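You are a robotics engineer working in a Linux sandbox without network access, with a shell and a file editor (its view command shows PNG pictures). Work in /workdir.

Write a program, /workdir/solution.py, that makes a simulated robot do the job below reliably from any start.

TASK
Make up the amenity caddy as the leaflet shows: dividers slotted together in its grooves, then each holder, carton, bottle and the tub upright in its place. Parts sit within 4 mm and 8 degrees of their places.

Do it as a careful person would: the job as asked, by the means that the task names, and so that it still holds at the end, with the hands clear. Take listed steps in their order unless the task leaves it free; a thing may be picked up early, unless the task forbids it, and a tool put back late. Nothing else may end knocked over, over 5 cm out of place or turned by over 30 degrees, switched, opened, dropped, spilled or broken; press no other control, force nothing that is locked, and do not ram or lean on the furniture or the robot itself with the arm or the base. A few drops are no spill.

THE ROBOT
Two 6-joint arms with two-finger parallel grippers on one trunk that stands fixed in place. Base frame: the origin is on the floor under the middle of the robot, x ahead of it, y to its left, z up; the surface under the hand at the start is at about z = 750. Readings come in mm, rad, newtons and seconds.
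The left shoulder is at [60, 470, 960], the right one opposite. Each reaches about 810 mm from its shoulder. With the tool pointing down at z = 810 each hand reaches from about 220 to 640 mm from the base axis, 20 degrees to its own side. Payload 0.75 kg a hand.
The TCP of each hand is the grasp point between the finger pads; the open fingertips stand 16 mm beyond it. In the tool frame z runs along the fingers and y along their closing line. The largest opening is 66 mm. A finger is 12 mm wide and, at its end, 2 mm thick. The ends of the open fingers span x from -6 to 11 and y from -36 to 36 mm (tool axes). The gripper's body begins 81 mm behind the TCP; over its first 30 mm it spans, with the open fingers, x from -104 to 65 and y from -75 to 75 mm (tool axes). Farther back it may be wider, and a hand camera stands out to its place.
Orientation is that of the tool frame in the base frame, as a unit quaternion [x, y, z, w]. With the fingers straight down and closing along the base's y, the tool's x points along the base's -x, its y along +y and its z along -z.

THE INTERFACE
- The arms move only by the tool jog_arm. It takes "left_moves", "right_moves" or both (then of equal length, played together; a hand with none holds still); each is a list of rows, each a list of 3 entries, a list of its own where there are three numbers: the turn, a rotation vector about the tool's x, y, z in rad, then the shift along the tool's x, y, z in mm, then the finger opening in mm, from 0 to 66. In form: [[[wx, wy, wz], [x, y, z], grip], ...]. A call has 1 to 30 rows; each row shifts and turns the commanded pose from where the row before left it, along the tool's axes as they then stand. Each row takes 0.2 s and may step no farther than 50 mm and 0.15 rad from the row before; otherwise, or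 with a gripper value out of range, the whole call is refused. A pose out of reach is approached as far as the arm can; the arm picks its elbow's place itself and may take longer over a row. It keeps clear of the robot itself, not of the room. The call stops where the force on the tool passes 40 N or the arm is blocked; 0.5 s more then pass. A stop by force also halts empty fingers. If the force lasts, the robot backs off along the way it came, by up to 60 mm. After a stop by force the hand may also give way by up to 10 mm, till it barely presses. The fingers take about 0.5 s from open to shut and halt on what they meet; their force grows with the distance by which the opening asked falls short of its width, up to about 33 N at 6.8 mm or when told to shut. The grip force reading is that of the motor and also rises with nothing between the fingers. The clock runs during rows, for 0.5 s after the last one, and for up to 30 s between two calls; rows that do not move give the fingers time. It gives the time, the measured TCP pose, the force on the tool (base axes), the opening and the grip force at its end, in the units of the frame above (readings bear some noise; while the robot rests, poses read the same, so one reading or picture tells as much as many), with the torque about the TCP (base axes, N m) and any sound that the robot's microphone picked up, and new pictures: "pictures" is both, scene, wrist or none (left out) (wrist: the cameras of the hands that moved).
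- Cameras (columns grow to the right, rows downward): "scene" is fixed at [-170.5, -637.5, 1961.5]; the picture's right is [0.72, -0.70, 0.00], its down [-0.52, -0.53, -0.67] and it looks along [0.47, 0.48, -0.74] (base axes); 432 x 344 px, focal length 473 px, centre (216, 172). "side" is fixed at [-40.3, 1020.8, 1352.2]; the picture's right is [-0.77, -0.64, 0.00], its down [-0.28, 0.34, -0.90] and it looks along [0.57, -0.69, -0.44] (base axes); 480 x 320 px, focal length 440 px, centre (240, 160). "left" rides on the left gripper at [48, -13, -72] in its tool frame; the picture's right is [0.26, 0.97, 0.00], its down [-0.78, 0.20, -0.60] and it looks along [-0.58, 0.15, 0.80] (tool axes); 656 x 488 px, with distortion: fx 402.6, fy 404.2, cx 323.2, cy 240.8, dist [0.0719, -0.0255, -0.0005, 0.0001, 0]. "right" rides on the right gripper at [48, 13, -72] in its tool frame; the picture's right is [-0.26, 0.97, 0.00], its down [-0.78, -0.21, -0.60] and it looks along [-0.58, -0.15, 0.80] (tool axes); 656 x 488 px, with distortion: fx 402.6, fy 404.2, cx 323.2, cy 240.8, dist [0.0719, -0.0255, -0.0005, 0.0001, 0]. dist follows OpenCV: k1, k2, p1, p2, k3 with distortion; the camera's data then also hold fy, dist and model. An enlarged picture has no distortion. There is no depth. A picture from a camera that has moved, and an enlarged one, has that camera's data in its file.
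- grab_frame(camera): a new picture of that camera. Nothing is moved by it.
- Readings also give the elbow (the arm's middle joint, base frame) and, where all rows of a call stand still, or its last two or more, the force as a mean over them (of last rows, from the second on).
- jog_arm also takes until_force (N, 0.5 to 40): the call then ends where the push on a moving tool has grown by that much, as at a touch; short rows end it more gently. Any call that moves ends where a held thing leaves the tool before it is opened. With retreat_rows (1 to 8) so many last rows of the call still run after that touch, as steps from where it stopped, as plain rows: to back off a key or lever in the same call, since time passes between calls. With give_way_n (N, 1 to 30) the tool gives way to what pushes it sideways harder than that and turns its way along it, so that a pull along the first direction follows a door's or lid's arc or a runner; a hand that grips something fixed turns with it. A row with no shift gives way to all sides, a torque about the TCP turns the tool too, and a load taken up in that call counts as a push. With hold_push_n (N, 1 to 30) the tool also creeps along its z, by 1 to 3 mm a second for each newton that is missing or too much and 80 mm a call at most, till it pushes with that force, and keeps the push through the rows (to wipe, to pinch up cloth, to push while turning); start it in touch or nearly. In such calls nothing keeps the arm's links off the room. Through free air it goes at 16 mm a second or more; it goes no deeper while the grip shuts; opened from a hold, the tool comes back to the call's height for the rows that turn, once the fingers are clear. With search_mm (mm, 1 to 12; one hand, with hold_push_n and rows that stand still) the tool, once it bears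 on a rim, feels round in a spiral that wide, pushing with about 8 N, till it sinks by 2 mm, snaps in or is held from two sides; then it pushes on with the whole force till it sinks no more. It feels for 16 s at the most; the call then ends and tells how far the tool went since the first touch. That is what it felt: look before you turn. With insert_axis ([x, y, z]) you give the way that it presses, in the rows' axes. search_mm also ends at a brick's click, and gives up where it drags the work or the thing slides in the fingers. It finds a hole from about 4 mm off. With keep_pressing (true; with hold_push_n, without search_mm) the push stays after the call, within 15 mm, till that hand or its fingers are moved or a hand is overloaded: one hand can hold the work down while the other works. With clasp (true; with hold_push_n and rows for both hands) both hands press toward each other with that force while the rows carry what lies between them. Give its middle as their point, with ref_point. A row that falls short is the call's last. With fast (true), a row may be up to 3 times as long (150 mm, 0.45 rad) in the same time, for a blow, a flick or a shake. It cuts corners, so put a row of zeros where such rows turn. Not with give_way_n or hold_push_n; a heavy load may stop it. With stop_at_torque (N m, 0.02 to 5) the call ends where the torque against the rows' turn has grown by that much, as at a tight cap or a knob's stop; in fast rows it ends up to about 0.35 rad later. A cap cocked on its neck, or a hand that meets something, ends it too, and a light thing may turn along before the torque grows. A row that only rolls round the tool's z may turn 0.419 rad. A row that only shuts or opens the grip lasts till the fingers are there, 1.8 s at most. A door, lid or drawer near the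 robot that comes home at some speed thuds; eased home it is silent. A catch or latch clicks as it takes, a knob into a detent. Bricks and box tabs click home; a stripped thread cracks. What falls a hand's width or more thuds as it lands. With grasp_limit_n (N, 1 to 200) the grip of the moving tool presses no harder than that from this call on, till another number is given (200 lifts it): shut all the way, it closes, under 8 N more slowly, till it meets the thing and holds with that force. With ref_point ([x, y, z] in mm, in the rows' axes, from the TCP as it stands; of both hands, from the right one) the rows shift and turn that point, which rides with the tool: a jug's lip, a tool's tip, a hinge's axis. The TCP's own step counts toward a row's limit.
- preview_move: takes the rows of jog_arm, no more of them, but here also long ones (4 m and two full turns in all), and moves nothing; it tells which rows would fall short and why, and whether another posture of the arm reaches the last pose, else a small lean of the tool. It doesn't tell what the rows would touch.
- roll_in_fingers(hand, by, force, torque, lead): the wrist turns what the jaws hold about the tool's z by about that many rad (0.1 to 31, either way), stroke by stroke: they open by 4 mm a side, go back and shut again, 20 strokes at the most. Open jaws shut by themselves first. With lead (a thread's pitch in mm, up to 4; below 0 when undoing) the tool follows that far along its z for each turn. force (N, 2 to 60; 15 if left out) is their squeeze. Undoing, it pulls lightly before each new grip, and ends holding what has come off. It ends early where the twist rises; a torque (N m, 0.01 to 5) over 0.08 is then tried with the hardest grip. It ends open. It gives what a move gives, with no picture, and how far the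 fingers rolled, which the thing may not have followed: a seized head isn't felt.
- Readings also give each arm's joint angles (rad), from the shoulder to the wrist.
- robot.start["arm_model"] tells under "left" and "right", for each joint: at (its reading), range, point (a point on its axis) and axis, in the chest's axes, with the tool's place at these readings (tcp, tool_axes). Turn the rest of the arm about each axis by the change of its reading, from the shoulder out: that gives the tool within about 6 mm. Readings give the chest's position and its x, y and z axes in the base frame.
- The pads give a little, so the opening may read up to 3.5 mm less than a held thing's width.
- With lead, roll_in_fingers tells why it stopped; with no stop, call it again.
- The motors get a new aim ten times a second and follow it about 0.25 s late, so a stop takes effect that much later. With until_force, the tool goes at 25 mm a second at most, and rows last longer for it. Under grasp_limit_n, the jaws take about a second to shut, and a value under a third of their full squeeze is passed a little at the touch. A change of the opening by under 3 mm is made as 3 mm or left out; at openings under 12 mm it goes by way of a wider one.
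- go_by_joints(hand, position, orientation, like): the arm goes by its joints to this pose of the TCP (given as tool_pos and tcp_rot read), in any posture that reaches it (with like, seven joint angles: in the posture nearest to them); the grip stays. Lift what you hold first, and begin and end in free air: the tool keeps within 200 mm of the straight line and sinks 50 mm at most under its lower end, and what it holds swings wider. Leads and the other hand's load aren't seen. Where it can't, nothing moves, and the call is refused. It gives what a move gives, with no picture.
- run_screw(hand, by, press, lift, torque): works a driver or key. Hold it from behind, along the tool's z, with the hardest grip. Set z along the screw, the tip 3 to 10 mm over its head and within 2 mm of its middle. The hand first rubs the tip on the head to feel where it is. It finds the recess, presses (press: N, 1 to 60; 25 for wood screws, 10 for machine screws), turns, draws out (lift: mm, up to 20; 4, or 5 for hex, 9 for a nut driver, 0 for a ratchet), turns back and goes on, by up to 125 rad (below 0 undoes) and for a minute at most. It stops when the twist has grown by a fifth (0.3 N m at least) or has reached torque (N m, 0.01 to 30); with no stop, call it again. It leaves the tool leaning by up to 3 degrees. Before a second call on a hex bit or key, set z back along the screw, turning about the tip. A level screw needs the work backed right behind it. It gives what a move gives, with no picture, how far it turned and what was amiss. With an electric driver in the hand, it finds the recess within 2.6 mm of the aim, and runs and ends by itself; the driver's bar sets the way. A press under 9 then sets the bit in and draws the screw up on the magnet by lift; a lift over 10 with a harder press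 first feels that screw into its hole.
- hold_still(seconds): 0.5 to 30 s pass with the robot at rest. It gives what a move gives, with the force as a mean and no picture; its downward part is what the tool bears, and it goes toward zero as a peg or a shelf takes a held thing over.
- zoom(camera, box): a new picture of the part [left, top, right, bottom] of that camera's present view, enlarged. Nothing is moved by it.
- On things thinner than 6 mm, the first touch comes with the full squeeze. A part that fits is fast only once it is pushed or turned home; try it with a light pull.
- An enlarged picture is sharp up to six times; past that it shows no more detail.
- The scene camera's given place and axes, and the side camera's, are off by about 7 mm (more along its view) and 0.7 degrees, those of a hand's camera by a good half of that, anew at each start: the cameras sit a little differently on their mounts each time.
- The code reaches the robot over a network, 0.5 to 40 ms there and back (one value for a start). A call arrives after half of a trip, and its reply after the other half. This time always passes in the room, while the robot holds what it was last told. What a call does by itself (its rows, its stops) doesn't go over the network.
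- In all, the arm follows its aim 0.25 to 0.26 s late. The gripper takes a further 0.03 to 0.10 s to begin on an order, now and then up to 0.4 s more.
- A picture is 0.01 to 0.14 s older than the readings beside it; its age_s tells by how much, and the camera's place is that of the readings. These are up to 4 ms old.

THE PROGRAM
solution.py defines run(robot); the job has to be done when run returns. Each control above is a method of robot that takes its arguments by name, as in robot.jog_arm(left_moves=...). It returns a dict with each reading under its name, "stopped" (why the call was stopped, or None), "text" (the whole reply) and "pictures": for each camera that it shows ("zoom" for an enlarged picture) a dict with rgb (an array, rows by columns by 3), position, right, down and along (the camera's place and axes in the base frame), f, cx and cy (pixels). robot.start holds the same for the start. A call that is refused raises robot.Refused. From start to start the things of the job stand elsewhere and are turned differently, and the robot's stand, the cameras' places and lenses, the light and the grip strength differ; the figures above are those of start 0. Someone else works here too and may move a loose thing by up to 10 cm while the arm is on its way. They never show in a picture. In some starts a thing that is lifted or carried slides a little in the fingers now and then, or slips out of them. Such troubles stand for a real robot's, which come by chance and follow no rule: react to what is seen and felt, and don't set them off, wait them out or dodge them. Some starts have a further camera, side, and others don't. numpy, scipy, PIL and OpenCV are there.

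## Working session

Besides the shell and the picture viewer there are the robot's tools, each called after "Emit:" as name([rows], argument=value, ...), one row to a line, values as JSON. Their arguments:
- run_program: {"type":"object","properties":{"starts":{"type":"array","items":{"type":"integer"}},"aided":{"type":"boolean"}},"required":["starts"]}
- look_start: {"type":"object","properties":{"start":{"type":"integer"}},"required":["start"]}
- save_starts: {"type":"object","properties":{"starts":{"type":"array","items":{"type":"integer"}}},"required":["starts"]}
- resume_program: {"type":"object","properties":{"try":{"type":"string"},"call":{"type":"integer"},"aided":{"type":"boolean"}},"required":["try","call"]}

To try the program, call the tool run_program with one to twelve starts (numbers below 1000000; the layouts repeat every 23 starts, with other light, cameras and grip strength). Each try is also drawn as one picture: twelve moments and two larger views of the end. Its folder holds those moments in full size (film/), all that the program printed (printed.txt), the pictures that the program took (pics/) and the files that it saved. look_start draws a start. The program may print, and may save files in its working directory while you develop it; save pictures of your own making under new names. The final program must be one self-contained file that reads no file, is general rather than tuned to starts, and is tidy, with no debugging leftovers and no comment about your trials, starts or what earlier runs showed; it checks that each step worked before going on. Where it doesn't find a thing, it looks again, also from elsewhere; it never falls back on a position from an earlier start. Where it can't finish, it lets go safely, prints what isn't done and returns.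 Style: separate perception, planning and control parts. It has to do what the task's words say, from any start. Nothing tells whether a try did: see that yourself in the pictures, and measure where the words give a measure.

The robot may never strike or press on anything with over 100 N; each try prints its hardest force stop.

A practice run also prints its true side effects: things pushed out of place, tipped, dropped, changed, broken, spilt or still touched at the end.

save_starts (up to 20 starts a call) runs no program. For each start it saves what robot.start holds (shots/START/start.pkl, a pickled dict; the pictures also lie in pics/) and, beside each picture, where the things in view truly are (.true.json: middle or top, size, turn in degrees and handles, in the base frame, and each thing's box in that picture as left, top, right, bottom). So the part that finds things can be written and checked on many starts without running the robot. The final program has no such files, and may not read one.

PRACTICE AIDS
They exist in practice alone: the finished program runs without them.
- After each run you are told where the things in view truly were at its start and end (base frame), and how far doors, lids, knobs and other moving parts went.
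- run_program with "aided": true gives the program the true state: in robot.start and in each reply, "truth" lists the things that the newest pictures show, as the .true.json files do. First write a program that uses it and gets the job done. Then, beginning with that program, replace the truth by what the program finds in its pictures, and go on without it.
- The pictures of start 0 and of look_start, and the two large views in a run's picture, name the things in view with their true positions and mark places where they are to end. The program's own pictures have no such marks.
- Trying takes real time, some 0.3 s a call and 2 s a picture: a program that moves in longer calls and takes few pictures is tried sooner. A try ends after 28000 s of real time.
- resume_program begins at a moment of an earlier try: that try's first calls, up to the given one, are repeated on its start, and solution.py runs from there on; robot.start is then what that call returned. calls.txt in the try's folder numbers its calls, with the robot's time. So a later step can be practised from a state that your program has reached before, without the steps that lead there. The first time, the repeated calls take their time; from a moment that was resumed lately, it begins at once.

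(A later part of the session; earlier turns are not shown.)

```bash
cd /workdir && cat src/e_planning.py
```

```text
# ======================================================================================
# Planning: where parts belong, how to hold them, where to look from and which way to go
# ======================================================================================

BACK_ROW, FRONT_ROW, COLUMNS = 20.25, -29.75, (-73.75, 14.5, 88.25)


def in_caddy(x, y, yaw=0.0):
    return 'caddy', upright((x, y, CADDY_FLOOR), yaw)


def in_holder(name, bore):
    return name, upright((BORES[bore], 0, BORE_FLOOR))


# The leaflet's steps. Each names its parts, what they sit in and their poses there.
LEAFLET = [
    {'long divider': in_caddy(0, LONG_GROOVE)},
    {'first short divider': in_caddy(SHORT_GROOVES[0], 0, 90 * DEG),
     'second short divider': in_caddy(SHORT_GROOVES[1], 0, 90 * DEG)},
    {'first holder': in_caddy(COLUMNS[0], BACK_ROW), 'second holder': in_caddy(COLUMNS[1], BACK_ROW)},
    {'tub': in_caddy(COLUMNS[2], BACK_ROW)},
    {'soap': in_caddy(COLUMNS[2], FRONT_ROW), 'shower cap': in_caddy(COLUMNS[1], FRONT_ROW),
     'dental kit': in_caddy(COLUMNS[0], FRONT_ROW)},
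    {'shampoo': in_holder('first holder', 0), 'conditioner': in_holder('first holder', 1),
     'shower gel': in_holder('second holder', 0), 'lotion': in_holder('second holder', 1)},
]
PLACES = {name: place for step in LEAFLET for name, place in step.items()}

# shape: the fingertips' depths below its top and their offsets along it, the best first
PINCHES = {
    LONG_DIVIDER: ((16,), (0, 14, -14, 30, -50)),
    SHORT_DIVIDER: ((16, 12), (12, 18, 25, 32, -30, -37)),
    HOLDER: ((11.5,), (0, -10, 10)),
    TUB: ((24, 18, 12), (0,)),
    LARGE_CARTON: ((20, 15, 11), (0, -12, 12)),
    SMALL_CARTON: ((20, 15, 11), (0, -7, 7)),
    BOTTLE: ((32, 26), (0,)),
}
SQUEEZES = {LARGE_CARTON: 12, SMALL_CARTON: 12, TUB: 16, BOTTLE: 22}
RESTS = {hand: frame(tool_rotation(-20 * DEG * side), (330, 330 * side, 980)) for hand, side in SIDES.items()}
LEANS = np.array([0, 10, -10, 20, -20, 30, -30, 40, -40]) * DEG
GRIPPER_BALLS = np.array([(0, 0, -8, 40), (0, -40, -58, 34), (0, 40, -58, 34), (0, -48, -95, 38), (0, 48, -95, 38),
                          (48, 0, -88, 34), (-70, 0, -116, 50), (0, 0, -150, 50), (0, 0, -200, 50)], float)

STATION, STAND_OFF, SHOVE = np.array([300.0, 0.0]), 7.0, 130.0

# margin is the clearance that the fingers need; below zero they may rest on what the thing lies on.
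Grasp = namedtuple('Grasp', 'hand hold width depth opening margin', defaults=[1.5])
Setting = namedtuple('Setting', 'seat short opening')


def platform_gap(tool, opening):
    """How far a gripper is from the robot's own platform."""
    gripper = gripper_shape(round(opening))
    beyond = np.maximum(carry(tool, gripper.corners)[:, ::2] - (PLATFORM_EDGE, PLATFORM_TOP), 0)
    edge = np.array([PLATFORM_EDGE, tool[1, 3], PLATFORM_TOP]) + np.outer(np.linspace(-150, 150, 31), Y)
    return min(np.linalg.norm(beyond, axis=1).min(), gripper.distance(carry(inverse(tool), edge)).min())


def strain(hand, reading, opening=WIDEST, spare=1):
    """How awkward a pose is for an arm: 0 where it is easy, inf where it hasn't that much to spare for corrections."""
    span, joints = np.linalg.norm(stretch(hand, reading)), joints_for(hand, reading)
    forearm, wrist, roll = np.abs(joints[3:])
    gap = platform_gap(reading, opening) if reading[0, 3] < 400 else np.inf
    if spare > min((span - 220) / 20, (600 - span) / 10, (1.19 - joints[1]) / 0.05, (0.8 + joints[1]) / 0.05,
                   (1.9 - forearm) / 0.2, (wrist - 0.2) / 0.1, (2.13 - wrist) / 0.08, (2.9 - roll) / 0.2,
                   (gap - 4) / 6):
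        return np.inf
    return ((max(span - 520, 0) / 35) ** 2 + (max(32 - gap, 0) / 7) ** 2 + 2 * max(0.6 - wrist, 0)
            + max(roll - 1.8, 0) * (1 + 8 * max(wrist - 1.5, 0)))


def arm_balls(hand, tool):
    """Balls (x, y, z, radius) that cover an arm from its elbow on."""
    elbow, wrist, _ = arm_links(hand, joints_for(hand, tool))
    return np.r_[np.c_[carry(tool, GRIPPER_BALLS[:, :3]), GRIPPER_BALLS[:, 3]],
                 np.c_[np.linspace(elbow, wrist, 6), np.full(6, 45)]]


def gap_between(balls, others):
    return (np.linalg.norm(balls[:, None, :3] - others[:, :3], axis=2) - balls[:, 3:] - others[:, 3]).min()


@functools.lru_cache(None)
def outline(shape):
    return np.r_[edge_points(shape, 1000 * Z, 2.5)[0], shape.corners]


class Room:
    """The table and the bodies that a gripper has to keep clear of."""

    FAR = 30.0

    def __init__(self, bodies):
        self.bodies = bodies + [PLATFORM]
        self.points = np.concatenate([carry(body.pose, outline(body.shape)) for body in self.bodies])

    def clearance(self, tool, opening):
        gripper = gripper_shape(round(opening))
        local, corners = carry(inverse(tool), self.points), carry(tool, gripper.corners)
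        local = local[(np.abs(local - gripper.centre) < gripper.extent + self.FAR).all(1)]
        gaps = [gripper.distance(local).min(initial=self.FAR), corners[:, 2].min() - TABLE]
        for body in self.bodies:
            local = carry(inverse(body.pose), corners)
            if (np.abs(local - body.shape.centre) < body.shape.extent + self.FAR).all(1).any():
                gaps.append(body.shape.distance(local).min())
        return min(gaps)

    def gap_around(self, shape, pose):
        """How much room the foot of an upright thing has to its sides."""
        local = carry(inverse(pose), self.points[::3]) * (1, 1, 0) + shape.centre
        return shape.hull.distance(local).min()

    def height_along(self, start, end, width):
        """How high things stand within that width of a way."""
        way, points = (end - start)[:2], self.points[:, :2] - start[:2]
        share = np.clip(points @ way / (way @ way + 1e-6), 0, 1)
        near = np.linalg.norm(points - np.outer(share, way), axis=1) < width
        return self.points[near & (self.points[:, 0] > PLATFORM_EDGE + 1), 2].max(initial=TABLE + 45)


def turns_of(shape):
    """The turns about its own upright axis that leave a thing as it was."""
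    return [upright((0, 0, 0), yaw) for yaw in np.arange(0, 2 * np.pi - 0.01, shape.period or 15 * DEG)]


def pinch(tips, heading, lean):
    """The tool's pose with the middle of its fingertips at this point."""
    rotation = tool_rotation(heading, lean)
    return frame(rotation, tips - rotation @ FINGERTIP)


def holds_of(shape):
    """Ways to hold a thing from above: the tool's pose in its frame, the width, the depth and how poor a way it is."""
    depths, offsets = PINCHES[shape]
    length, width, height = shape.size
    sides = [(0.0, width)] + [(np.pi, width)] * (shape.period > np.pi)
    sides += [(np.pi / 2, length)] if width < length < WIDEST - 10 else []
    for (heading, across), depth, offset, lean in itertools.product(sides, depths, offsets, LEANS):
        tips = spin(Z * heading)[:, 0] * offset if across == length else X * offset
        poor = (lean / 0.45) ** 2 + 0.1 * (depths[0] - depth) + 0.04 * (abs(offset) - abs(offsets[0]))
        yield pinch(tips + Z * (height - depth), heading, lean), across, depth, poor


def best_turn(belief, hand, room, poses, hold, width, rise, needed, wanted, spare=1):
    """Of a thing's equal poses the one that suits a hold best: its cost, its index and the fingers' clearance."""
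    tools = [pose @ hold for pose in poses]
    strains = [max(strain(hand, belief.as_read(hand, shifted(tool, Z * z)), spare=spare) for z in (0, rise))
               for tool in tools]
    strains = [value + 0.05 * abs(joints_for(hand, tool)[5]) for value, tool in zip(strains, tools)]
    best = np.inf, 0, 0
    for index in np.argsort(strains):
        if strains[index] >= best[0]:
            break
        clearance = room.clearance(tools[index], width)
        if clearance >= needed:
            best = min(best, (strains[index] + 6 * (max(wanted - clearance, 0) / wanted) ** 2, index, clearance))
    return best


def plan_setting(belief, hand, name, hold, width, room, spare=1):
    """How to set a part into its place with this hold, and the cost of it. spare scales the margins.

    Where the fingers have no room to follow it all the way down, they let it slide the last bit.
    """
    parent, seat = PLACES[name]
    seats = [seat @ turn for turn in turns_of(THINGS[name][0])]
    for short in (0, 8, 16):
        poses = [shifted(belief.pose(parent) @ seat, Z * (short + 3)) for seat in seats]
        cost, index, clearance = best_turn(belief, hand, room, poses, hold, width, 80 - short, 2.5 * spare, 9, spare)
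        if np.isfinite(cost):
            break
    cost += short * (2 if name in DIVIDERS else 0.5)
    return cost, Setting(seats[index], short, min(width + np.clip(clearance, 6, 12), WIDEST))


def plan_grasp(belief, name, needed):
    """The hand and the hold that serve best both to pick a part up, with the clearance needed, and to set it in."""
    shape, pose = THINGS[name][0], belief.pose(name)
    room, turns = Room(belief.bodies(but=[name])), np.array(turns_of(shape))
    around = Room(belief.bodies(but=[name]) + [belief.veil(hand) for hand in HANDS if belief.load(hand)])
    best, best_cost = None, np.inf
    for hold, width, depth, poor in sorted(holds_of(shape), key=lambda way: way[3]):
        for hand in itertools.filterfalse(belief.load, HANDS):
            if poor >= best_cost:
                return best
            cost, index, clearance = best_turn(belief, hand, around, pose @ turns, hold, width, 110, needed, 14)
            if poor + cost < best_cost:
                cost += plan_setting(belief, hand, name, hold, width, room)[0]
            if poor + cost < best_cost:
                opening = min(width + np.clip(clearance, 10, 24), WIDEST)
                best, best_cost = Grasp(hand, turns[index] @ hold, width, depth, opening), poor + cost
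    return best


def side_holds_of(shape, pose):
    """Ways to hold a toppled thing by its upper side, clear of where another hand takes it: as in holds_of."""
    up = pose[2, :3] * (1, 1, 0)
    up = unit(up * (np.abs(up) == np.abs(up).max()) if shape.period else up)
    across = np.cross(Z, up)
    thickness, breadth = np.linalg.norm(shape.size * (up, across), axis=1)
    if breadth < WIDEST - 10:
        closing, width, offsets = across, breadth, np.array([0.25, 0.35]) * shape.size[2]
    else:
        closing, width, offsets = Z, shape.size[2], np.array([0.25, -0.25, 0.37, -0.37]) * breadth
    if width > WIDEST - 10:
        return
    lying = frame(np.c_[np.cross(closing, up), closing, up], shape.centre)
    depth = min(thickness + 0.5, 21) if shape.period else thickness / 2 + 5.5
    for offset, heading, lean in itertools.product(offsets, (0, np.pi), LEANS[:3 if depth < 8 else 7]):
        yield lying @ pinch(X * offset + Z * (thickness / 2 - depth), heading, lean), width, depth, (lean / 0.3) ** 2


def plan_meeting(belief, hand, name, hold):
    """The tool's pose in which a hand holds a toppled part out, nearly upright, for the other; and its cost."""
    taker, top = other_hand(hand), Z * THINGS[name][0].size[2]
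    side_behind = spin(Z * -np.arctan2(hold[1, 2], hold[0, 2]))
    best, best_cost = None, np.inf
    for heading, tilt, x, y in itertools.product((30, 50, 70, 90), (25, 35, 45), (330, 390), (0, 80)):
        rotation = spin(-Z * SIDES[hand] * heading * DEG) @ spin(Y * tilt * DEG) @ side_behind
        place = frame(rotation, (x, y * SIDES[hand], TABLE + 180))
        cost = strain(hand, place @ hold, spare=2) + tilt / 30 + min(
            strain(taker, place @ pinch(top, turn, 0), spare=2) for turn in (0, np.pi))
        if cost < best_cost:
            best, best_cost = place @ hold, cost
    return best, best_cost


def plan_lift(belief, name, tried):
    """A grasp that lifts a toppled part so that it can be handed over, rather not where one was tried. Or None."""
    pose, room = belief.pose(name), Room(belief.bodies(but=[name]))
    best, best_cost = None, np.inf
    holds = side_holds_of(THINGS[name][0], pose)
    for (hold, width, depth, poor), hand, spare in itertools.product(holds, HANDS, (14, 9, 6)):
        opening = min(width + spare, WIDEST)
        clearance = room.clearance(shifted(pose @ hold, 6 * Z), opening)
        cost = (poor + 14 - spare + max(8 - clearance, 0)
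                + 10 * sum(np.linalg.norm((hold - old.hold)[:3, 3]) < 8 for old in tried)
                + max(strain(hand, belief.as_read(hand, shifted(pose @ hold, Z * z))) for z in (0, 80)))
        if cost < best_cost and clearance > -1:
            cost += plan_meeting(belief, hand, name, hold)[1]
            if cost < best_cost:
                best, best_cost = Grasp(hand, hold, width, depth, opening, -6), cost
    return best


def fits_in(belief, hand, tool, opening, name, needed):
    """Whether an arm can take a pose at a thing, with the clearance needed from all the others."""
    return (np.isfinite(strain(hand, belief.as_read(hand, tool), opening, spare=0))
            and Room(belief.bodies(but=[name])).clearance(tool, opening) >= needed)


def plan_parking(belief, hand, name, hold, width):
    """A pose in front of the trays in which a held part can be stood, best with room to fall over. Or None."""
    shape, room = THINGS[name][0], Room(belief.bodies(but=[name]))
    poses = [upright((x, y, TABLE), yaw) for x in (240, 270, 300, 330) for y in range(-440, 441, 40)
             for yaw in np.arange(4) * np.pi / 2]
    poses = [pose for pose in poses if not belief.covers(TRAYS + ['caddy'], pose[:3, 3])]
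    for gap in (65, 25):
        roomy = [pose for pose in poses if room.gap_around(shape, pose) > gap]
        cost, index, _ = best_turn(belief, hand, room, roomy, hold, width, 80, 5, 20)
        if np.isfinite(cost):
            return roomy[index]
    return None


def next_stop(belief, places):
    """The caddy's pose, squared up, toward the first of these places that it can slide nearer to. None if to none.

    A place is x, y and how near is near enough.
    """
    start, room = belief.pose('caddy'), Room([belief.body(name) for name in belief.loose() if name != 'caddy'])
    least = min(room.gap_around(CADDY, start) - 1, 3)
    for x, y, tolerance in places:
        way = twist_between(start, squared(upright((x, y, TABLE), yaw_of(start))))
        stops = [nudged(start, way * share) for share in np.linspace(0, 1, 40)]
        stop = list(itertools.takewhile(lambda pose: room.gap_around(CADDY, pose) > least, stops))[-1]
        if np.linalg.norm((stop - start)[:2, 3]) > tolerance:
            return squared(stop)
    return None


def plan_drawing_near(belief):
    """The caddy's next stop on its way out in front of the trays, and then in between the arms."""
    x, y = belief.pose('caddy')[:2, 3]
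    beside = [tray for tray in TRAYS if belief.knows(tray) and abs(y) > 35 and y * belief.pose(tray)[1, 3] < 0]
    fronts = [carry(belief.pose(tray), THINGS[tray][0].corners)[:, 0].min() for tray in beside]
    near = np.clip(min([x] + [front - CADDY_SIZE[1] / 2 - 10 for front in fronts]), STATION[0] - 10, STATION[0] + 10)
    return next_stop(belief, [(near, y, 8), (near, STATION[1], 35)])


def plan_pushing_back(belief, home):
    """The caddy's next stop, a short way off, on its way sideways into its lane between the trays and then home."""
    x, y = belief.pose('caddy')[:2, 3]
    aside = [(x, np.clip(home[1], y - SHOVE, y + SHOVE), 20)] if x < 340 else []
    return next_stop(belief, aside + [(min(home[0] - 8, x + SHOVE), home[1], 22)])


def plan_haul(belief, goal):
    """A grasp on the wall that leads when the empty caddy is dragged to a goal. None if there is none."""
    pose, room = belief.pose('caddy'), Room(belief.bodies(but=['caddy']))
    way = (goal[:3, 3] - pose[:3, 3]) @ pose[:3, :3]
    axis, depth, opening = np.abs(way[:2]).argmax(), 22, 32
    tips = np.eye(3)[axis] * np.sign(way[axis]) * (CADDY_SIZE[axis] - CADDY_WALL) / 2 + Z * (CADDY_SIZE[2] - depth)
    best, best_cost = None, np.inf
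    for hand, turn, lean in itertools.product(HANDS, (0, np.pi), LEANS):
        hold = pinch(tips, turn + np.pi / 2 * (axis == 0), lean)
        tools = [shifted(place @ hold, Z * z) for place in (pose, goal) for z in (0, 70)]
        cost = (lean / 0.45) ** 2 + max(strain(hand, belief.as_read(hand, tool), opening) for tool in tools)
        if cost < best_cost and min(room.clearance(tool, opening) for tool in tools) > 5:
            best, best_cost = Grasp(hand, hold, CADDY_WALL, depth, opening), cost
    return best


def plan_shove(belief, goal):
    """A hand, and its tool's pose in the caddy's frame with the open fingertips just short of the trailing wall."""
    pose, room = belief.pose('caddy'), Room(belief.bodies(but=['caddy']))
    way = (goal[:3, 3] - pose[:3, 3]) @ pose[:3, :3]
    axis = np.abs(way[:2]).argmax()
    ahead = np.eye(3)[axis] * np.sign(way[axis])
    best, best_cost = None, np.inf
    for hand, lean in itertools.product(HANDS, np.array([-4, 0, 4, 8, 12, 16, 20, 30, 40]) * DEG):
        reach, depth = 5 + 14 * np.tan(max(21 * DEG - lean, 0)), 14
        tips = Z * (CADDY_SIZE[2] - depth) - ahead * (CADDY_SIZE[axis] / 2 + reach)
        hold = pinch(tips, np.arctan2(ahead[1], ahead[0]), lean)
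        tools = [shifted(pose @ hold, pose[:3, :3] @ ahead * -STAND_OFF), goal @ hold]
        clearance = room.clearance(tools[0], WIDEST)
        cost = ((lean - 20 * DEG) / 0.3) ** 2 + max(12 - clearance, 0) + max(
            strain(hand, belief.as_read(hand, shifted(tool, Z * z))) for tool in tools for z in (0, 50))
        if cost < best_cost and clearance > 0:
            best, best_cost = (hand, hold), cost
    return best


def route(belief, hand, goal):
    """Tool poses that lead straight up, across above everything and straight down to a goal."""
    start, load = belief.pose(hand), belief.load(hand)
    corners = gripper_shape(round(WIDEST)).corners
    width = 70.0
    if load:
        held = carry(belief.poses[load], THINGS[load][0].corners)
        corners, width = np.r_[corners, held], max(width, np.linalg.norm(held[:, :2], axis=1).max() + 25)
    level = Room(belief.bodies(but=[load])).height_along(start[:3, 3], goal[:3, 3], width) + 25
    return [shifted(tool, Z * max(level - carry(tool, corners)[:, 2].min(), 0)) for tool in (start, goal)] + [goal]


def passage(hand, start, goal, pace):
    """Joint angles, row by row, for a straight way that begins and ends gently; pace is in mm a row."""
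    first, last = joints_for(hand, start), joints_for(hand, goal)
    length = max(np.linalg.norm(goal[:3, 3] - start[:3, 3]), 180 * np.abs(last - first)[3:].max())
    count = int(1.5 * length / pace) + 1
    path = []
    for share in (1 - np.cos(np.arange(1, count + 1) * np.pi / count)) / 2:
        rotation = tool_at(hand, first + share * (last - first))[:3, :3]
        path.append(joints_for(hand, frame(rotation, start[:3, 3] + share * (goal[:3, 3] - start[:3, 3]))))
    return path


def swept_balls(hand, tools):
    """Balls that cover an arm on its way through these tool poses."""
    ways = [joints for start, goal in zip(tools, tools[1:]) for joints in passage(hand, start, goal, 90)]
    return np.concatenate([arm_balls(hand, tool) for tool in [tools[0]] + [tool_at(hand, j) for j in ways]])


def viewpoints(belief, hand, target, distances, headings, leans, through):
    """Reachable tool poses, with their strain, whose camera sees the target past this point of the tool."""
    ray = unit(through - CAMERA_PLACES[hand])
    for distance, heading, lean in itertools.product(distances, headings, leans):
        rotation = tool_rotation(heading, lean)
        tool = frame(rotation, target - rotation @ (CAMERA_PLACES[hand] + distance * ray))
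        cost = strain(hand, belief.as_read(hand, tool))
        if np.isfinite(cost):
            yield tool, cost


def passes_other_arm(belief, hand, goal):
    other = arm_balls(other_hand(hand), belief.pose(other_hand(hand)))
    return gap_between(swept_balls(hand, [belief.pose(hand)] + route(belief, hand, goal)), other) > 5


def keeps_off_walls(belief, hand, goal):
    """Walls aren't seen, so on its way to a goal and on to its rest an arm stays within the robot's own breadth."""
    now, ahead = ((np.abs(balls[:, 1]) + balls[:, 3]).max() for balls in (
        arm_balls(hand, belief.pose(hand)), swept_balls(hand, route(belief, hand, goal) + [RESTS[hand]])))
    return ahead < max(HALF_BREADTH, now + 15)


def clear_way(belief, hand, tool, room, busy):
    """Whether a hand can go to this pose without coming near the things, the balls of the other arm or a wall."""
    return (gap_between(arm_balls(hand, tool), busy) > 20 and room.clearance(tool, WIDEST) >= Room.FAR
            and passes_other_arm(belief, hand, tool) and keeps_off_walls(belief, hand, tool))


def plan_overview(belief, hand, target, distance, heading):
    """A pose from which the camera has a spot just beyond its fingertips, about from that side, or None."""
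    room, busy = Room(belief.bodies()), arm_balls(other_hand(hand), belief.pose(other_hand(hand)))
    options = [(cost + np.linalg.norm(turn_of(tool[:3, :3] @ tool_rotation(heading, 10 * DEG).T)) * 4, tool)
               for tool, cost in viewpoints(belief, hand, target, [distance], heading + np.arange(-6, 7) * 15 * DEG,
                                            LEANS[:7], np.array([8.0, 0, 16]))]
    options.sort(key=lambda option: option[0])
    return next((tool for _, tool in options if clear_way(belief, hand, tool, room, busy)), None)


def relative_doubt(view, bodies, veils, pivot):
    """The covariance that one picture leaves between the first two bodies."""
    doubt = np.zeros((6, 6))
    for index in (0, 1):
        edges = trace(view, bodies[index], bodies[:index] + bodies[index + 1:] + veils, pivot)
        information = (edges.slopes.T * edges.weights) @ edges.slopes * edge_weight(edges) / 4
        doubt += np.linalg.inv(information + np.linalg.inv(spread(5 * DEG, 10)))
    return doubt


def plan_watch(belief, views, hand, name, entering, tried):
    """Where, rather than at poses tried, the other hand's camera adds most to this hand's own as its load goes in."""
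    watcher, parent, (shape, paint) = other_hand(hand), PLACES[name][0], THINGS[name]
    tool, foot = entering @ inverse(belief.poses[name]), entering[:3, 3]
    bodies = [Body(shape, paint, entering, 0), belief.body(parent)] + belief.bodies(but=[name, parent] + TRAYS)

    def knowledge(who, pose):
        views[who].pose = pose @ belief.poses[who, 'camera']
        veils = [belief.veil(hand, tool), belief.veil(who, pose), PLATFORM]
        return np.linalg.inv(relative_doubt(views[who], bodies, veils, foot))

    room, own = Room(belief.bodies(but=[name])), knowledge(hand, tool)
    busy = swept_balls(hand, [belief.pose(hand)] + route(belief, hand, tool) + [shifted(tool, -40 * Z)])
    busy = np.r_[busy, np.c_[carry(entering, shape.corners[::3]), np.full(len(shape.corners[::3]), 10)]]
    weights = np.array([20, 20, shape.size[0] / 2 * (shape.period > 0), 1, 1, 0.5]) ** 2

    def blindness(pose):
        doubt = weights @ np.diag(np.linalg.inv(own + knowledge(watcher, pose)))
        return 40 * doubt ** 0.25 + 10 * any(np.linalg.norm((pose - other)[:3, 3]) < 90 for other in tried)

    options = [(cost + blindness(pose), pose)
               for pose, cost in viewpoints(belief, watcher, foot, (210, 260, 320), np.arange(-9, 10) * 20 * DEG,
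                                            np.array([10, 30]) * DEG, np.array([6.0, 0, 16]))
               if cost < 3 and gap_between(arm_balls(watcher, pose), busy) > 20]
    options.sort(key=lambda option: option[0])
    return next((pose for _, pose in options if clear_way(belief, watcher, pose, room, busy)), None)
```

```bash
cd /workdir && cat src/f_control.py
```

```text
# ======================================================================================
# Control: moving soft arms to exact poses
# ======================================================================================

JOINT_PLAY, TREMOR = np.array([3.0, 18.0, 8.0, 3.0, 5.0, 3.0]) / 1000, 0.002
ROW_LIMIT, LONGEST_SHIFT, LONGEST_TURN = 30, 48.0, 0.145
BRISK, GENTLE = 40.0, 10.0


class Slipped(Exception):
    """A held part has left the fingers."""


class Arm:
    """One arm as the motors see it.

    Friction holds each joint until its aim is some way ahead. The middle and the half width
    of that dead band are learnt from every free move, and aims are set ahead accordingly.
    """

    def __init__(self, hand, reply):
        self.hand = hand
        self.read(reply)
        self.aim, self.grip, self.holding = self.pose, WIDEST, 0.0
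        self.band = np.c_[np.zeros(6), JOINT_PLAY]
        self.doubt = np.array([np.diag([play, 0.3 * play]) ** 2 for play in JOINT_PLAY])
        self.way = np.zeros(6)

    def read(self, reply):
        rotation = Rotation.from_quat(reply[self.hand + '_tcp_rot']).as_matrix()
        self.pose = frame(rotation, reply[self.hand + '_tool_pos'])
        self.joints = joints_for(self.hand, self.pose)
        self.opening, self.upward_force = float(reply[self.hand + '_opening']), reply[self.hand + '_force'][2]

    def rows_along(self, path):
        """Rows that lead the joints along a path of joint angles, one row or more for each."""
        rows, before = [], self.joints
        for joints in path:
            step, before = joints - before, joints
            self.way = np.where(np.abs(step) > 1e-4, np.sign(step), 0)
            rows += self.rows_to(tool_at(self.hand, joints + self.band[:, 0] + self.way * self.band[:, 1]))
        return rows

    def rows_to(self, aim):
        turn, shift = turn_of(self.aim[:3, :3].T @ aim[:3, :3]), aim[:3, 3] - self.aim[:3, 3]
        count = int(max(np.linalg.norm(turn) / LONGEST_TURN, np.linalg.norm(shift) / LONGEST_SHIFT)) + 1
        rows = [[(turn / count).tolist(), (shift @ self.aim[:3, :3] @ spin(turn * index / count) / count).tolist(),
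                 self.grip] for index in range(count)]
        self.aim = aim
        return rows

    def still_rows(self, count):
        return [[[0.0] * 3, [0.0] * 3, self.grip]] * count

    def learn(self, travel):
        """After a free move of so many rad, the joints that moved rest at one end of their dead bands."""
        lag = joints_for(self.hand, self.aim) - self.joints
        for joint in np.flatnonzero(self.way):
            drift = JOINT_PLAY[joint] * min(travel + 0.03, 0.6)
            doubt = self.doubt[joint] + np.diag([drift, 0.3 * drift]) ** 2
            end = np.array([1.0, self.way[joint]])
            gain = doubt @ end / (end @ doubt @ end + TREMOR ** 2)
            self.band[joint] += gain * (lag[joint] - end @ self.band[joint])
            self.doubt[joint] = doubt - np.outer(gain, end @ doubt)
        self.band[:, 1] = np.clip(self.band[:, 1], 0.3 * JOINT_PLAY, 2.5 * JOINT_PLAY)

    def lose_aim(self):
        """A call that was cut short leaves the aim about where the tool is."""
        self.aim, self.way = self.pose, np.zeros(6)
        self.doubt[:, 0, 0] += JOINT_PLAY ** 2


class Rig:
    """The robot as the job uses it: moves to true poses, grips, and looks that keep the belief up to date."""

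    def __init__(self, robot):
        self.robot, self.gains = robot, {}
        self.arms = {hand: Arm(hand, robot.start) for hand in HANDS}
        self.views = {hand: View(robot.start['pictures'][hand], 1) for hand in HANDS}
        self.belief = Belief({hand: self.arms[hand].pose for hand in HANDS},
                             {hand: self.views[hand].pose for hand in HANDS})
        self.calibrations = dict.fromkeys(HANDS, 0)

    def note(self, reply):
        for hand, arm in self.arms.items():
            arm.read(reply)
            self.belief.readings[hand], self.belief.openings[hand] = arm.pose, round(2 * arm.opening) / 2

    def send(self, rows, **options):
        """Play each hand's rows. False if the robot stopped them."""
        count = max(map(len, rows.values())) + 1
        rows = {hand: moves + self.arms[hand].still_rows(count - len(moves)) for hand, moves in rows.items()}
        for first in range(0, count, ROW_LIMIT):
            moves = {hand + '_moves': moves[first:first + ROW_LIMIT] for hand, moves in rows.items()}
            reply = self.robot.jog_arm(**moves, **options)
            self.note(reply)
            for hand, arm in self.arms.items():
                halted = reply['stopped'] and (hand in rows or hand + ' hand' in reply['stopped'])
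                if halted or hand + ' hand out of reach' in reply['text']:
                    arm.lose_aim()
            if reply['stopped']:
                self.note(self.robot.hold_still(seconds=1))
            self.check_loads()
            if reply['stopped']:
                return False
        return True

    def check_loads(self):
        """Fingers that have closed further tell that their part has gone, or hangs by a narrower end."""
        for hand, arm in self.arms.items():
            name = self.belief.load(hand)
            if name and arm.opening < 0.5 * arm.holding:
                raise Slipped(hand)
            if name and arm.opening < arm.holding - 3:
                self.belief.slide(name)
                arm.holding = arm.opening

    def follow(self, paths, free):
        """Lead each hand's joints along a path. free tells that nothing should be in touch at the end."""
        before = {hand: self.arms[hand].joints for hand in paths}
        done = self.send({hand: self.arms[hand].rows_along(path) for hand, path in paths.items()})
        for hand in paths if done and free else ():
            self.arms[hand].learn(np.abs(self.arms[hand].joints - before[hand]).max())
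        return done

    def move(self, routes, pace=BRISK, free=True):
        """Lead each hand through its tool poses."""
        paths = {}
        for hand, tools in routes.items():
            poses = [self.arms[hand].pose] + [self.belief.as_read(hand, tool) for tool in tools]
            paths[hand] = [joints for leg in zip(poses, poses[1:]) for joints in passage(hand, *leg, pace)]
        return self.follow(paths, free)

    def stir(self, hand, tool, radius):
        """Sink to a pose and circle there, so that an edge that bears on a rim slides off it."""
        start, goal = self.arms[hand].pose, self.belief.as_read(hand, tool)
        sinking = [nudged(start, twist_between(start, goal) * share) for share in (0.3, 0.6, 0.85, 1)]
        angles = np.arange(1, 17) * np.pi / 4
        circling = [shifted(goal, radius * min(0.4 + angle / 12, 1) * spin(Z * angle)[:, 0]) for angle in angles]
        return self.follow({hand: [joints_for(hand, pose) for pose in sinking + circling + [goal]]}, free=False)

    def travel(self, hand, goal, steps=3):
        """Take a hand over the top of everything to a goal, or with 2 steps to a place above it."""
        if not self.belief.load(other_hand(hand)) and not passes_other_arm(self.belief, hand, goal):
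            self.rest(other_hand(hand))
        return any(self.move({hand: route(self.belief, hand, goal)[:steps]}) for _ in range(2))

    def rest(self, *hands):
        """Take hands out of the way."""
        away = [hand for hand in hands if np.linalg.norm(self.miss(hand, RESTS[hand])) > 40]
        if away:
            self.move({hand: route(self.belief, hand, RESTS[hand]) for hand in away})

    def rise(self, hand, height, pace=2 * GENTLE):
        self.move({hand: [shifted(self.belief.pose(hand), Z * height)]}, pace)

    def miss(self, hand, tool):
        return self.belief.pose(hand)[:3, 3] - tool[:3, 3]

    def held_up(self, hand, tool):
        """Whether a hand has come down on something short of a pose."""
        return self.miss(hand, tool)[2] > 3 and self.arms[hand].upward_force > 12

    def settle(self, hand, tool, tolerance, tries=3):
        """Go to a pose nearby and correct until the tool rests within the tolerance of it."""
        for _ in range(tries):
            if np.linalg.norm(self.miss(hand, tool) * (1, 1, 0.5)) > tolerance and not self.held_up(hand, tool):
                self.move({hand: [tool]}, GENTLE)

    def drag(self, hand, tool):
        """Move something heavy along the table, making up for how far the soft arm lags."""
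        self.move({hand: [tool]}, 1.5 * GENTLE, free=False)
        lag = self.miss(hand, tool) * (1, 1, 0)
        self.move({hand: [shifted(tool, -unit(lag) * min(np.linalg.norm(lag), 15))]}, GENTLE, free=False)
        self.relax(hand)

    def relax(self, hand):
        """Stop pushing on whatever the hand touches."""
        self.follow({hand: [self.arms[hand].joints]}, free=False)

    def grip(self, hand, opening, squeeze=200):
        """Open or shut the fingers, with at most that force; gives the opening that they come to."""
        arm = self.arms[hand]
        arm.grip = float(opening)
        self.send({hand: arm.still_rows(1)}, grasp_limit_n=squeeze)
        arm.holding = arm.opening
        return arm.opening

    def look(self, hand, wanted=(), steady=()):
        """Take a picture and check the things in it. Gives for each whether it is where it was thought to be."""
        belief, picture = self.belief, self.robot.grab_frame(camera=hand)['pictures'][hand]
        if hand not in self.gains:
            self.gains[hand] = white_balance(picture)
        view = self.views[hand] = View(picture, self.gains[hand])
        belief.sway(hand)
        if self.calibrations[hand] < 4 and belief.openings[hand] > WIDEST - 3:
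            self.calibrations[hand] += bool(belief.observe(view, hand, hand, SURE_FIT))
        return belief.review(view, hand, wanted, steady)
```

```bash
cd /workdir && head -c 29000 src/g_job.py
```

```text
# ======================================================================================
# The job
# ======================================================================================

SEARCH_ORDER = sorted(THINGS, key=lambda name: (name in DIVIDERS, name not in PARTS))
SWEEP = [np.array([x, y]) for x in (500.0, 300.0) for y in np.arange(-480.0, 481, 160)]


class Stuck(Exception):
    """The job can't go on."""


class Lookout:
    """Finding things with the hands' cameras, and keeping track of those that get moved."""

    def __init__(self, rig):
        self.rig, self.belief = rig, rig.belief
        self.last_seen, self.stood_at, self.handled = {}, {}, set()

    def inspect(self, spot, distance, wanted=(), turn=0.0, hands=None):
        """Look at a spot from above, and search the picture for wanted and lost things. Gives the look's verdicts."""
        rig, belief = self.rig, self.belief
        for hand in hands or sorted(HANDS, key=lambda hand: -SIDES[hand] * spot[1]):
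            if not belief.load(hand):
                rig.rest(other_hand(hand))
                tool = plan_overview(belief, hand, np.array([*spot[:2], TABLE + 30]), distance, turn * SIDES[hand])
                if tool is not None:
                    break
        else:
            return {}
        rig.arms[hand].grip = WIDEST
        rig.travel(hand, tool)
        seen = rig.look(hand)
        if seen.get(DIVIDERS[0]) and belief.mistook_dividers(rig.views[hand]):
            seen.update(dict.fromkeys(DIVIDERS, False))
        for name in belief.loose():
            if seen.get(name) is False:
                self.lose(name)
            elif seen.get(name) and name in belief.facing:
                belief.reconsider(rig.views[hand], hand, name)
        self.search(hand, wanted)
        return seen

    def search(self, hand, wanted):
        """Search a hand's last picture. The short dividers wait for the long one, whose halves look like them."""
        belief = self.belief
        for name in SEARCH_ORDER:
            if name not in belief.poses and (name in wanted or name in self.last_seen):
                found = belief.search(self.rig.views[hand], hand, name, may_have_fallen=name in self.handled)
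                if name == DIVIDERS[0] and not found:
                    break
        self.last_seen.update({name: belief.pose(name)[:2, 3] for name in belief.loose()})

    def lose(self, name):
        self.last_seen[name] = self.belief.pose(name)[:2, 3]
        if self.belief.stands(name) or name not in self.stood_at:
            self.stood_at[name] = self.last_seen[name]
        self.belief.forget(name)

    def lose_all_near(self, name):
        """Drop what is believed of a part and its neighbours, so that they are searched afresh."""
        for other in self.belief.loose():
            if other in PARTS and np.linalg.norm(self.last_seen[other] - self.last_seen[name]) < 80:
                self.lose(other)

    def find(self, names, guess):
        """Look until a second picture has confirmed each of these things: about a guess first, then all over.

        Only a tray can be done without.
        """
        belief, confirmed, doubts = self.belief, set(), Counter()
        spots = [None] * 4 + sorted(SWEEP, key=lambda spot: np.linalg.norm(spot - guess))
        for turn in itertools.cycle(np.array([0, -25, 20, -50]) * DEG):
            confirmed &= set(belief.known())
            fresh = [name for name in names if belief.knows(name) and name not in confirmed and doubts[name] < 3]
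            missing = [name for name in names if not belief.knows(name)]
            if fresh:
                doubts.update(fresh)
                spot, distance = np.mean([self.last_seen[name] for name in fresh], axis=0), 450
            elif missing and spots:
                spot, distance = spots.pop(0), 500
                if spot is None:
                    spot = np.mean([self.last_seen[name] for name in names if name in self.last_seen] or [guess], 0)
            else:
                break
            seen = self.inspect(spot, distance, names, turn)
            confirmed |= {name for name in seen if seen[name]}
        if set(missing) - set(TRAYS):
            raise Stuck('did not find the ' + ', '.join(missing))
        for name in missing:
            self.last_seen.pop(name, None)

    def find_lost(self):
        while lost := [name for name in SEARCH_ORDER if name in self.last_seen and name not in self.belief.poses]:
            self.find(lost[:1], self.last_seen[lost[0]])

    def look_over(self, name, distance=410, turn=-25 * DEG, hands=None):
        """Look at a thing's place from afar, then find whatever has gone. Gives the look's verdicts."""
        seen = self.inspect(self.belief.pose(name)[:2, 3], distance, (), turn, hands)
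        self.find_lost()
        return seen

    def study(self, name):
        """Look at a toppled part from several sides, which tells its top from its foot and how it leans."""
        hand, looks = 'left' if self.last_seen[name][1] > 0 else 'right', []
        for turn in np.array([-90, 40, -20]) * DEG:
            self.look_over(name, 300, turn, [hand])
            looks.append((self.rig.views[hand], self.belief.surroundings(name)))
        if name in DIVIDERS:
            self.belief.retilt(looks, name)
            self.belief.observe(self.rig.views[hand], hand, name)
        elif name in PLAIN and name in self.stood_at:
            self.belief.point_away(name, self.stood_at[name])

    def survey(self):
        """Find the trays with their parts, and the caddy; each hand sees the caddy, so that both agree on it."""
        self.rig.move({hand: [RESTS[hand]] for hand in HANDS})
        for hand, tray in zip(HANDS, TRAYS):
            stock = [name for name in PARTS if TRAY_OF[name] == tray]
            self.find(stock + [tray], np.array([500, 40 + 290 * SIDES[hand]]))
            between = np.mean([self.last_seen[name] for name in stock], axis=0) - (0, 290 * SIDES[hand])
            self.inspect(self.last_seen.get('caddy', between), 410, ['caddy'], -30 * DEG, [hand])
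        self.last_seen.setdefault('caddy', between)
        self.find_lost()

    def missing_from_caddy(self, names):
        """Look into the caddy from several sides. Gives those of these parts that the pictures show to be gone."""
        suspects, denials = set(names), Counter()
        for turn, hand in itertools.product(np.array([-40, 10]) * DEG, HANDS):
            seen = self.look_over('caddy', 330, turn, [hand]) if suspects else {}
            suspects -= {name for name in seen if seen[name]}
            denials.update(name for name in seen if seen[name] is False)
        return [name for name in names if name in suspects and denials[name] > 1]


class Job:
    """The steps of the job, each checked before the next."""

    def __init__(self, robot):
        self.rig = Rig(robot)
        self.belief, self.lookout = self.rig.belief, Lookout(self.rig)
        self.grasps = {}

    def take_hold(self, name, grasp, wary=False, least=GOOD_FIT):
        """Close a hand on a thing, after looking at it on the way down. True if the fingers have it.

        least is how well it has to fit a picture. A wary hand also stays away if a thing nearby isn't where it was.
        """
        rig, belief, hand = self.rig, self.belief, grasp.hand
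        closing = (belief.pose(name) @ grasp.hold)[:3, 1]
        up = unit(Z - closing[2] * closing)

        def over(height):
            return shifted(belief.pose(name) @ grasp.hold, up * height)

        def look():
            seen = rig.look(hand, [name])
            return {**seen, name: seen[name] or belief.observe(rig.views[hand], hand, name, least)}

        def in_order(seen):
            strays = [other for other in belief.loose() if seen.get(other) is False
                      and np.linalg.norm((belief.pose(other) - over(0))[:2, 3]) < 150]
            return not (wary and strays) and fits_in(belief, hand, over(0), grasp.width, name, grasp.margin)

        back = -over(0)[:3, 2] if over(0)[2, 0] < 0 else up
        rig.arms[hand].grip = WIDEST
        rig.travel(hand, shifted(over(grasp.depth + 10), 40 * back))
        first = look()
        if first[name] is False or not in_order(first):
            return False
        rig.arms[hand].grip = grasp.opening
        rig.move({hand: [over(grasp.depth + 8)]}, 2 * GENTLE)
        second = look()[name]
        if second is False or not (first[name] or second) or not in_order({}):
            return False
        self.lookout.handled |= {name} & set(PARTS)
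        rig.settle(hand, over(grasp.depth + 6), 1.5)
        if rig.held_up(hand, over(grasp.depth + 6)):
            return False
        rig.move({hand: [over(0)]}, GENTLE, free=False)
        if np.linalg.norm(rig.miss(hand, over(0))) > 7:
            return False
        rig.settle(hand, over(0), 1.5, 2)
        held = inverse(belief.pose(hand)) @ belief.pose(name)
        if not max(grasp.width - 6, 1.4) < rig.grip(hand, 0, SQUEEZES.get(THINGS[name][0], 200)) < grasp.width + 2:
            rig.grip(hand, grasp.opening)
            return False
        if name in PARTS:
            belief.put(name, shifted(inverse(grasp.hold), (held - inverse(grasp.hold))[:3, 3] * (1, 0, 1)), SLID, hand)
            belief.loosen(name, belief.play(name))
            self.grasps[hand] = grasp
        return True

    def put_down(self, hand):
        """Stand a held part on the bare table. One that has swivelled too far rights itself as it touches."""
        rig, belief, name, grasp = self.rig, self.belief, self.belief.load(hand), self.grasps[hand]
        rig.rest(other_hand(hand))
        for hold in (inverse(belief.poses[name]), grasp.hold):
            place = plan_parking(belief, hand, name, hold, grasp.width)
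            if place is not None:
                break
        else:
            raise Stuck('no room to put down the ' + name)
        rig.travel(hand, shifted(place @ hold, 25 * Z))
        rig.move({hand: [shifted(place @ hold, -4 * Z)]}, GENTLE / 2, free=False)
        rig.relax(hand)
        belief.put(name, place, STANDING)
        rig.grip(hand, grasp.opening)
        rig.rise(hand, grasp.depth + 40, GENTLE)

    def caddy_follows(self, hand, hold):
        """Take the caddy to have moved along with a hand."""
        pose = self.belief.pose(hand) @ inverse(hold)
        self.belief.put('caddy', upright((*pose[:2, 3], TABLE), yaw_of(pose)), STANDING)

    def haul(self, goal, grasp):
        """Drag the empty caddy to a goal by its leading wall, and see where it has got to."""
        rig, hand = self.rig, grasp.hand
        rig.rest(other_hand(hand))
        if self.take_hold('caddy', grasp):
            rig.drag(hand, goal @ grasp.hold)
            self.caddy_follows(hand, grasp.hold)
            rig.grip(hand, grasp.opening)
        rig.rise(hand, 50)
        self.lookout.look_over('caddy', 330, -50 * DEG, [hand])

    def shove(self, goal, hand, hold):
        """Push the caddy to a goal with the open fingertips. True if a picture then shows where it is."""
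        rig, belief = self.rig, self.belief
        way = unit((goal - belief.pose('caddy'))[:3, 3])

        def ready():
            return shifted(belief.pose('caddy') @ hold, -STAND_OFF * way)

        if np.linalg.norm(rig.miss(hand, ready())) > 30:
            rig.rest(other_hand(hand))
            rig.arms[hand].grip = WIDEST
            rig.travel(hand, shifted(ready(), 50 * Z))
            if not rig.look(hand, ['caddy'])['caddy']:
                return False
            rig.settle(hand, shifted(ready(), 25 * Z), 2)
        rig.move({hand: [ready()]}, GENTLE)
        rig.drag(hand, goal @ hold)
        self.caddy_follows(hand, hold)
        rig.move({hand: [ready()]}, GENTLE)
        return rig.look(hand, ['caddy'])['caddy']

    def slide_caddy(self, next_goal):
        """Move the caddy along the table from stop to stop, as far as there is a way."""
        belief = self.belief
        for goal in itertools.takewhile(lambda stop: stop is not None, (next_goal(belief) for _ in range(10))):
            if grasp := belief.is_bare('caddy') and plan_haul(belief, goal):
                self.haul(goal, grasp)
            elif not (way := plan_shove(belief, goal)):
                break
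            elif not self.shove(goal, *way):
                self.lookout.look_over('caddy')

    def draw_caddy_near(self):
        """Bring the caddy to where both arms reach all of it, unless it is about there."""
        if np.linalg.norm(self.belief.pose('caddy')[:2, 3] - STATION) > 50:
            self.slide_caddy(plan_drawing_near)

    def push_caddy_back(self, home):
        self.slide_caddy(functools.partial(plan_pushing_back, home=home))
        if np.linalg.norm(self.belief.pose('caddy')[:2, 3] - home) > 45:
            raise Stuck('no way to slide the caddy back to where it stood')

    def hand_over(self, name, lift):
        """Have the other hand take a lifted part by its top. Gives its grasp, or lays the part back and gives None."""
        rig, belief, giver = self.rig, self.belief, lift.hand
        start = belief.pose(giver)
        rig.rest(other_hand(giver))
        rig.travel(giver, plan_meeting(belief, giver, name, lift.hold)[0])
        for _ in range(3):
            belief.loosen(name, belief.play(name))
            rig.look(giver, [name])
            grasp = plan_grasp(belief, name, 3)
            if grasp is None:
                continue
            if self.take_hold(name, grasp):
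                rig.grip(giver, lift.opening)
                rig.move({giver: [belief.pose(giver) @ frame(place=-100 * Z)]}, 2 * GENTLE)
                rig.rest(giver)
                return grasp
            rig.rise(grasp.hand, 60)
        rig.rest(other_hand(giver))
        rig.travel(giver, start)
        rig.move({giver: [shifted(start, -22 * Z)]}, GENTLE, free=False)
        self.lookout.lose(name)
        rig.grip(giver, lift.opening)
        return None

    def fetch(self, name):
        """Pick a part up by its top; a toppled one is lifted by its side and handed over. Gives the grasp."""
        belief, lifts = self.belief, []
        for attempt in range(7):
            if attempt == 4:
                self.lookout.lose_all_near(name)
            self.lookout.find_lost()
            if not belief.stands(name):
                self.lookout.study(name)
            lift = None if belief.stands(name) else plan_lift(belief, name, lifts)
            lifts += [lift] if lift else []
            grasp = lift or plan_grasp(belief, name, 4.5 if attempt < 2 else 2.5)
            if grasp and self.take_hold(name, grasp, wary=attempt == 0, least=max(GOOD_FIT - attempt / 10, 0.3)):
                self.rig.rise(grasp.hand, 25, GENTLE)
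                grasp = self.hand_over(name, lift) if lift else grasp
                if grasp:
                    return grasp
                continue
            if grasp:
                self.rig.rise(grasp.hand, 50)
            self.lookout.look_over(name, turn=-25 * DEG * (attempt % 3))
        raise Stuck('could not pick up the ' + name)

    def install(self, name):
        """Bring a part to its place, starting over where it slips away or doesn't go in."""
        for _ in range(5):
            try:
                self.draw_caddy_near()
                grasp = self.fetch(name)
                if Insertion(self.rig, self.lookout, name, grasp).run():
                    return
                if self.belief.load(grasp.hand):
                    self.put_down(grasp.hand)
            except Slipped:
                self.lookout.lose(name)
        raise Stuck('could not seat the ' + name)

    def fill(self):
        """Put the parts in in the leaflet's order, look them over, and bring back any that has left."""
        for name in PLACES:
            self.install(name)
        for name in self.lookout.missing_from_caddy(list(PLACES)):
            self.lookout.lose(name)
            self.install(name)

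    def let_go(self):
        """Stand down whatever is held, and take the hands away."""
        for hand in HANDS:
            if name := self.belief.load(hand):
                with contextlib.suppress(Slipped, Stuck):
                    self.put_down(hand)
                if self.belief.load(hand):
                    self.belief.forget(name)
        self.rig.rest(*HANDS)


class Insertion:
    """Setting one held part into its place, under the eyes of both hands.

    The part swivels between the pads at the slightest catch, so only pictures can tell that it is in.
    """

    def __init__(self, rig, lookout, name, grasp):
        self.rig, self.belief, self.lookout = rig, rig.belief, lookout
        self.name, self.grasp, self.hand = name, grasp, grasp.hand
        self.parent, self.shape = PLACES[name][0], THINGS[name][0]
        self.mouth = THINGS[self.parent][0].size[2] - PLACES[name][1][2, 3]
        self.setting, self.viewpoints = None, []

    def plan(self):
        """Choose how to set the part in as it is now held. False if there is no way."""
        belief = self.belief
        cost, self.setting = plan_setting(belief, self.hand, self.name, inverse(belief.poses[self.name]),
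                                          self.grasp.width, Room(belief.bodies(but=[self.name])), spare=0.4)
        return np.isfinite(cost)

    def above(self, height):
        """The part's pose at a height above its seat."""
        return self.belief.pose(self.parent) @ shifted(self.setting.seat, Z * height)

    def tool(self, height):
        return self.above(height) @ inverse(self.belief.poses[self.name])

    def heights(self):
        """How high the points of the part's foot are above its seat."""
        return carry(inverse(self.above(0)) @ self.belief.pose(self.name), self.shape.foot)[:, 2]

    def watch(self, touched=False):
        """Look with both cameras. Gives those of the part, its parent and the caddy that they confirm.

        The hand that holds the part sees little else, and shadows there look like edges: it never overrules the other.
        """
        wanted = list(dict.fromkeys(['caddy', self.parent, self.name]))
        for name in wanted if touched else ():
            self.belief.loosen(name, self.belief.play(name) / (1 if name == self.name else 30))
        far = self.rig.look(other_hand(self.hand), wanted)
        near = self.rig.look(self.hand, wanted, steady=[name for name in far if far[name] and name != self.name])
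        return {name for name in wanted if far[name] or near[name] and (name != 'caddy' or far[name] is None)}

    def approach(self):
        """Bring the part over its place. True once the cameras have seen both as expected."""
        rig, belief, hand, watcher = self.rig, self.belief, self.hand, other_hand(self.hand)
        for _ in range(4):
            if not self.plan():
                return False
            viewpoint = plan_watch(belief, rig.views, hand, self.name, self.above(self.mouth + 4), self.viewpoints)
            if viewpoint is not None:
                self.viewpoints.append(viewpoint)
                rig.travel(watcher, viewpoint)
            planned = self.tool(self.mouth)
            rig.travel(hand, planned, steps=2)
            seen = self.watch()
            if 'caddy' not in seen:
                self.lookout.look_over('caddy')
                continue
            if self.name in DIVIDERS:
                belief.try_sliding(rig.views[watcher], watcher, 'caddy')
                belief.reconsider(rig.views[watcher], watcher, self.name)
            if self.name not in seen:
                belief.observe(rig.views[watcher], watcher, self.name, 0.7, 8)
            elif np.linalg.norm(twist_between(planned, self.tool(self.mouth)) * (100, 100, 100, 1, 1, 1)) < 35:
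                rig.move({hand: [self.tool(self.heights().mean()), self.tool(self.mouth + 5)]}, 1.5 * GENTLE)
                self.watch()
                return True
        return False

    def workable(self):
        """Whether the arm can still put the part in as it has swivelled."""
        return fits_in(self.belief, self.hand, self.tool(self.setting.short + 3), self.grasp.width, self.name, -1)

    def enter(self):
        """Get the whole foot past the rim."""
        rig, hand, mouth = self.rig, self.hand, self.mouth
        for attempt in range(6):
            if not self.workable():
                break
            rig.settle(hand, self.tool(mouth + 2.5), 1.0, 2)
            rig.stir(hand, self.tool(mouth - 6), 1.2 + 0.3 * min(attempt, 4))
            if self.name in self.watch(touched=True) and self.heights().max() < mouth - 2.5:
                return True
            rig.rise(hand, mouth + 3 - self.heights().min(), GENTLE)
        return False

    def sink(self, height):
        """Go down in short steps, stirring where the part hangs or is hidden. True if it gets down to that height."""
        rig, hand, aim = self.rig, self.hand, height - 3 * (height == self.setting.short)
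        for attempt in range(5):
            before = np.inf
            while height + 1.2 < self.heights().mean() < before - 3:
                before = self.heights().mean()
                rig.move({hand: [self.tool(max(before - 8, aim))]}, GENTLE / 2, free=False)
            rig.relax(hand)
            seen = self.name in self.watch(touched=True)
            if self.heights().max() < height + 3 and (seen or attempt > 0):
                return True
            if self.heights().max() > self.mouth - 2 or not self.workable():
                break
            rig.stir(hand, self.tool(self.heights().mean() - 4), 1.6 + 0.3 * attempt)
        return False

    def lower(self):
        """A divider jams easily, so it is looked at on the way down too."""
        stages = [height for height in (21, 11) if self.name in DIVIDERS and height > self.setting.short + 4]
        return all(map(self.sink, stages + [self.setting.short]))

    def release(self):
        """Let go and look. True if the part sits in its place."""
        rig, belief, name, fall = self.rig, self.belief, self.name, self.heights().min()
        left_at = inverse(belief.pose(self.parent)) @ shifted(belief.pose(name), -Z * fall)
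        belief.put(name, left_at, spread(2 * DEG, (1, 1, 1 + abs(fall) / 2)), self.parent)
        rig.grip(self.hand, max(self.setting.opening, 14))
        rig.rise(self.hand, self.grasp.depth + 30)
        if name not in self.watch() and self.lookout.missing_from_caddy([name]):
            self.lookout.lose(name)
            return False
        if self.heights().max() > 3.5:
            return False
        belief.seat(name, *PLACES[name])
        return True

    def run(self):
        """True if the part sits in its place; otherwise it may still be in the hand."""
        try:
            for _ in range(3):
                if not self.approach():
                    break
                if self.enter() and self.lower():
                    return self.release()
                self.rig.rise(self.hand, self.mouth + 10 - self.heights().min(), GENTLE)
                self.belief.loosen(self.name, self.belief.play(self.name))
                self.lookout.look_over('caddy')
        except Slipped:
            if np.linalg.norm((self.belief.pose(self.name) - self.above(0))[:2, 3]) > 8:
                raise
            return self.release()
        return False


def run(robot):
    job = Job(robot)
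    try:
        job.lookout.survey()
        home = job.lookout.last_seen['caddy']
        job.fill()
        job.push_caddy_back(home)
    except (Stuck, robot.Refused) as trouble:
        missing = [name for name in PLACES if name not in job.belief.seated]
        print(f'Not done: {trouble}. Parts not in their places:', ', '.join(missing) or 'none')
    job.let_go()
```

```bash
cd /workdir && tail -c +29001 src/g_job.py
```

```text
(no output)
```

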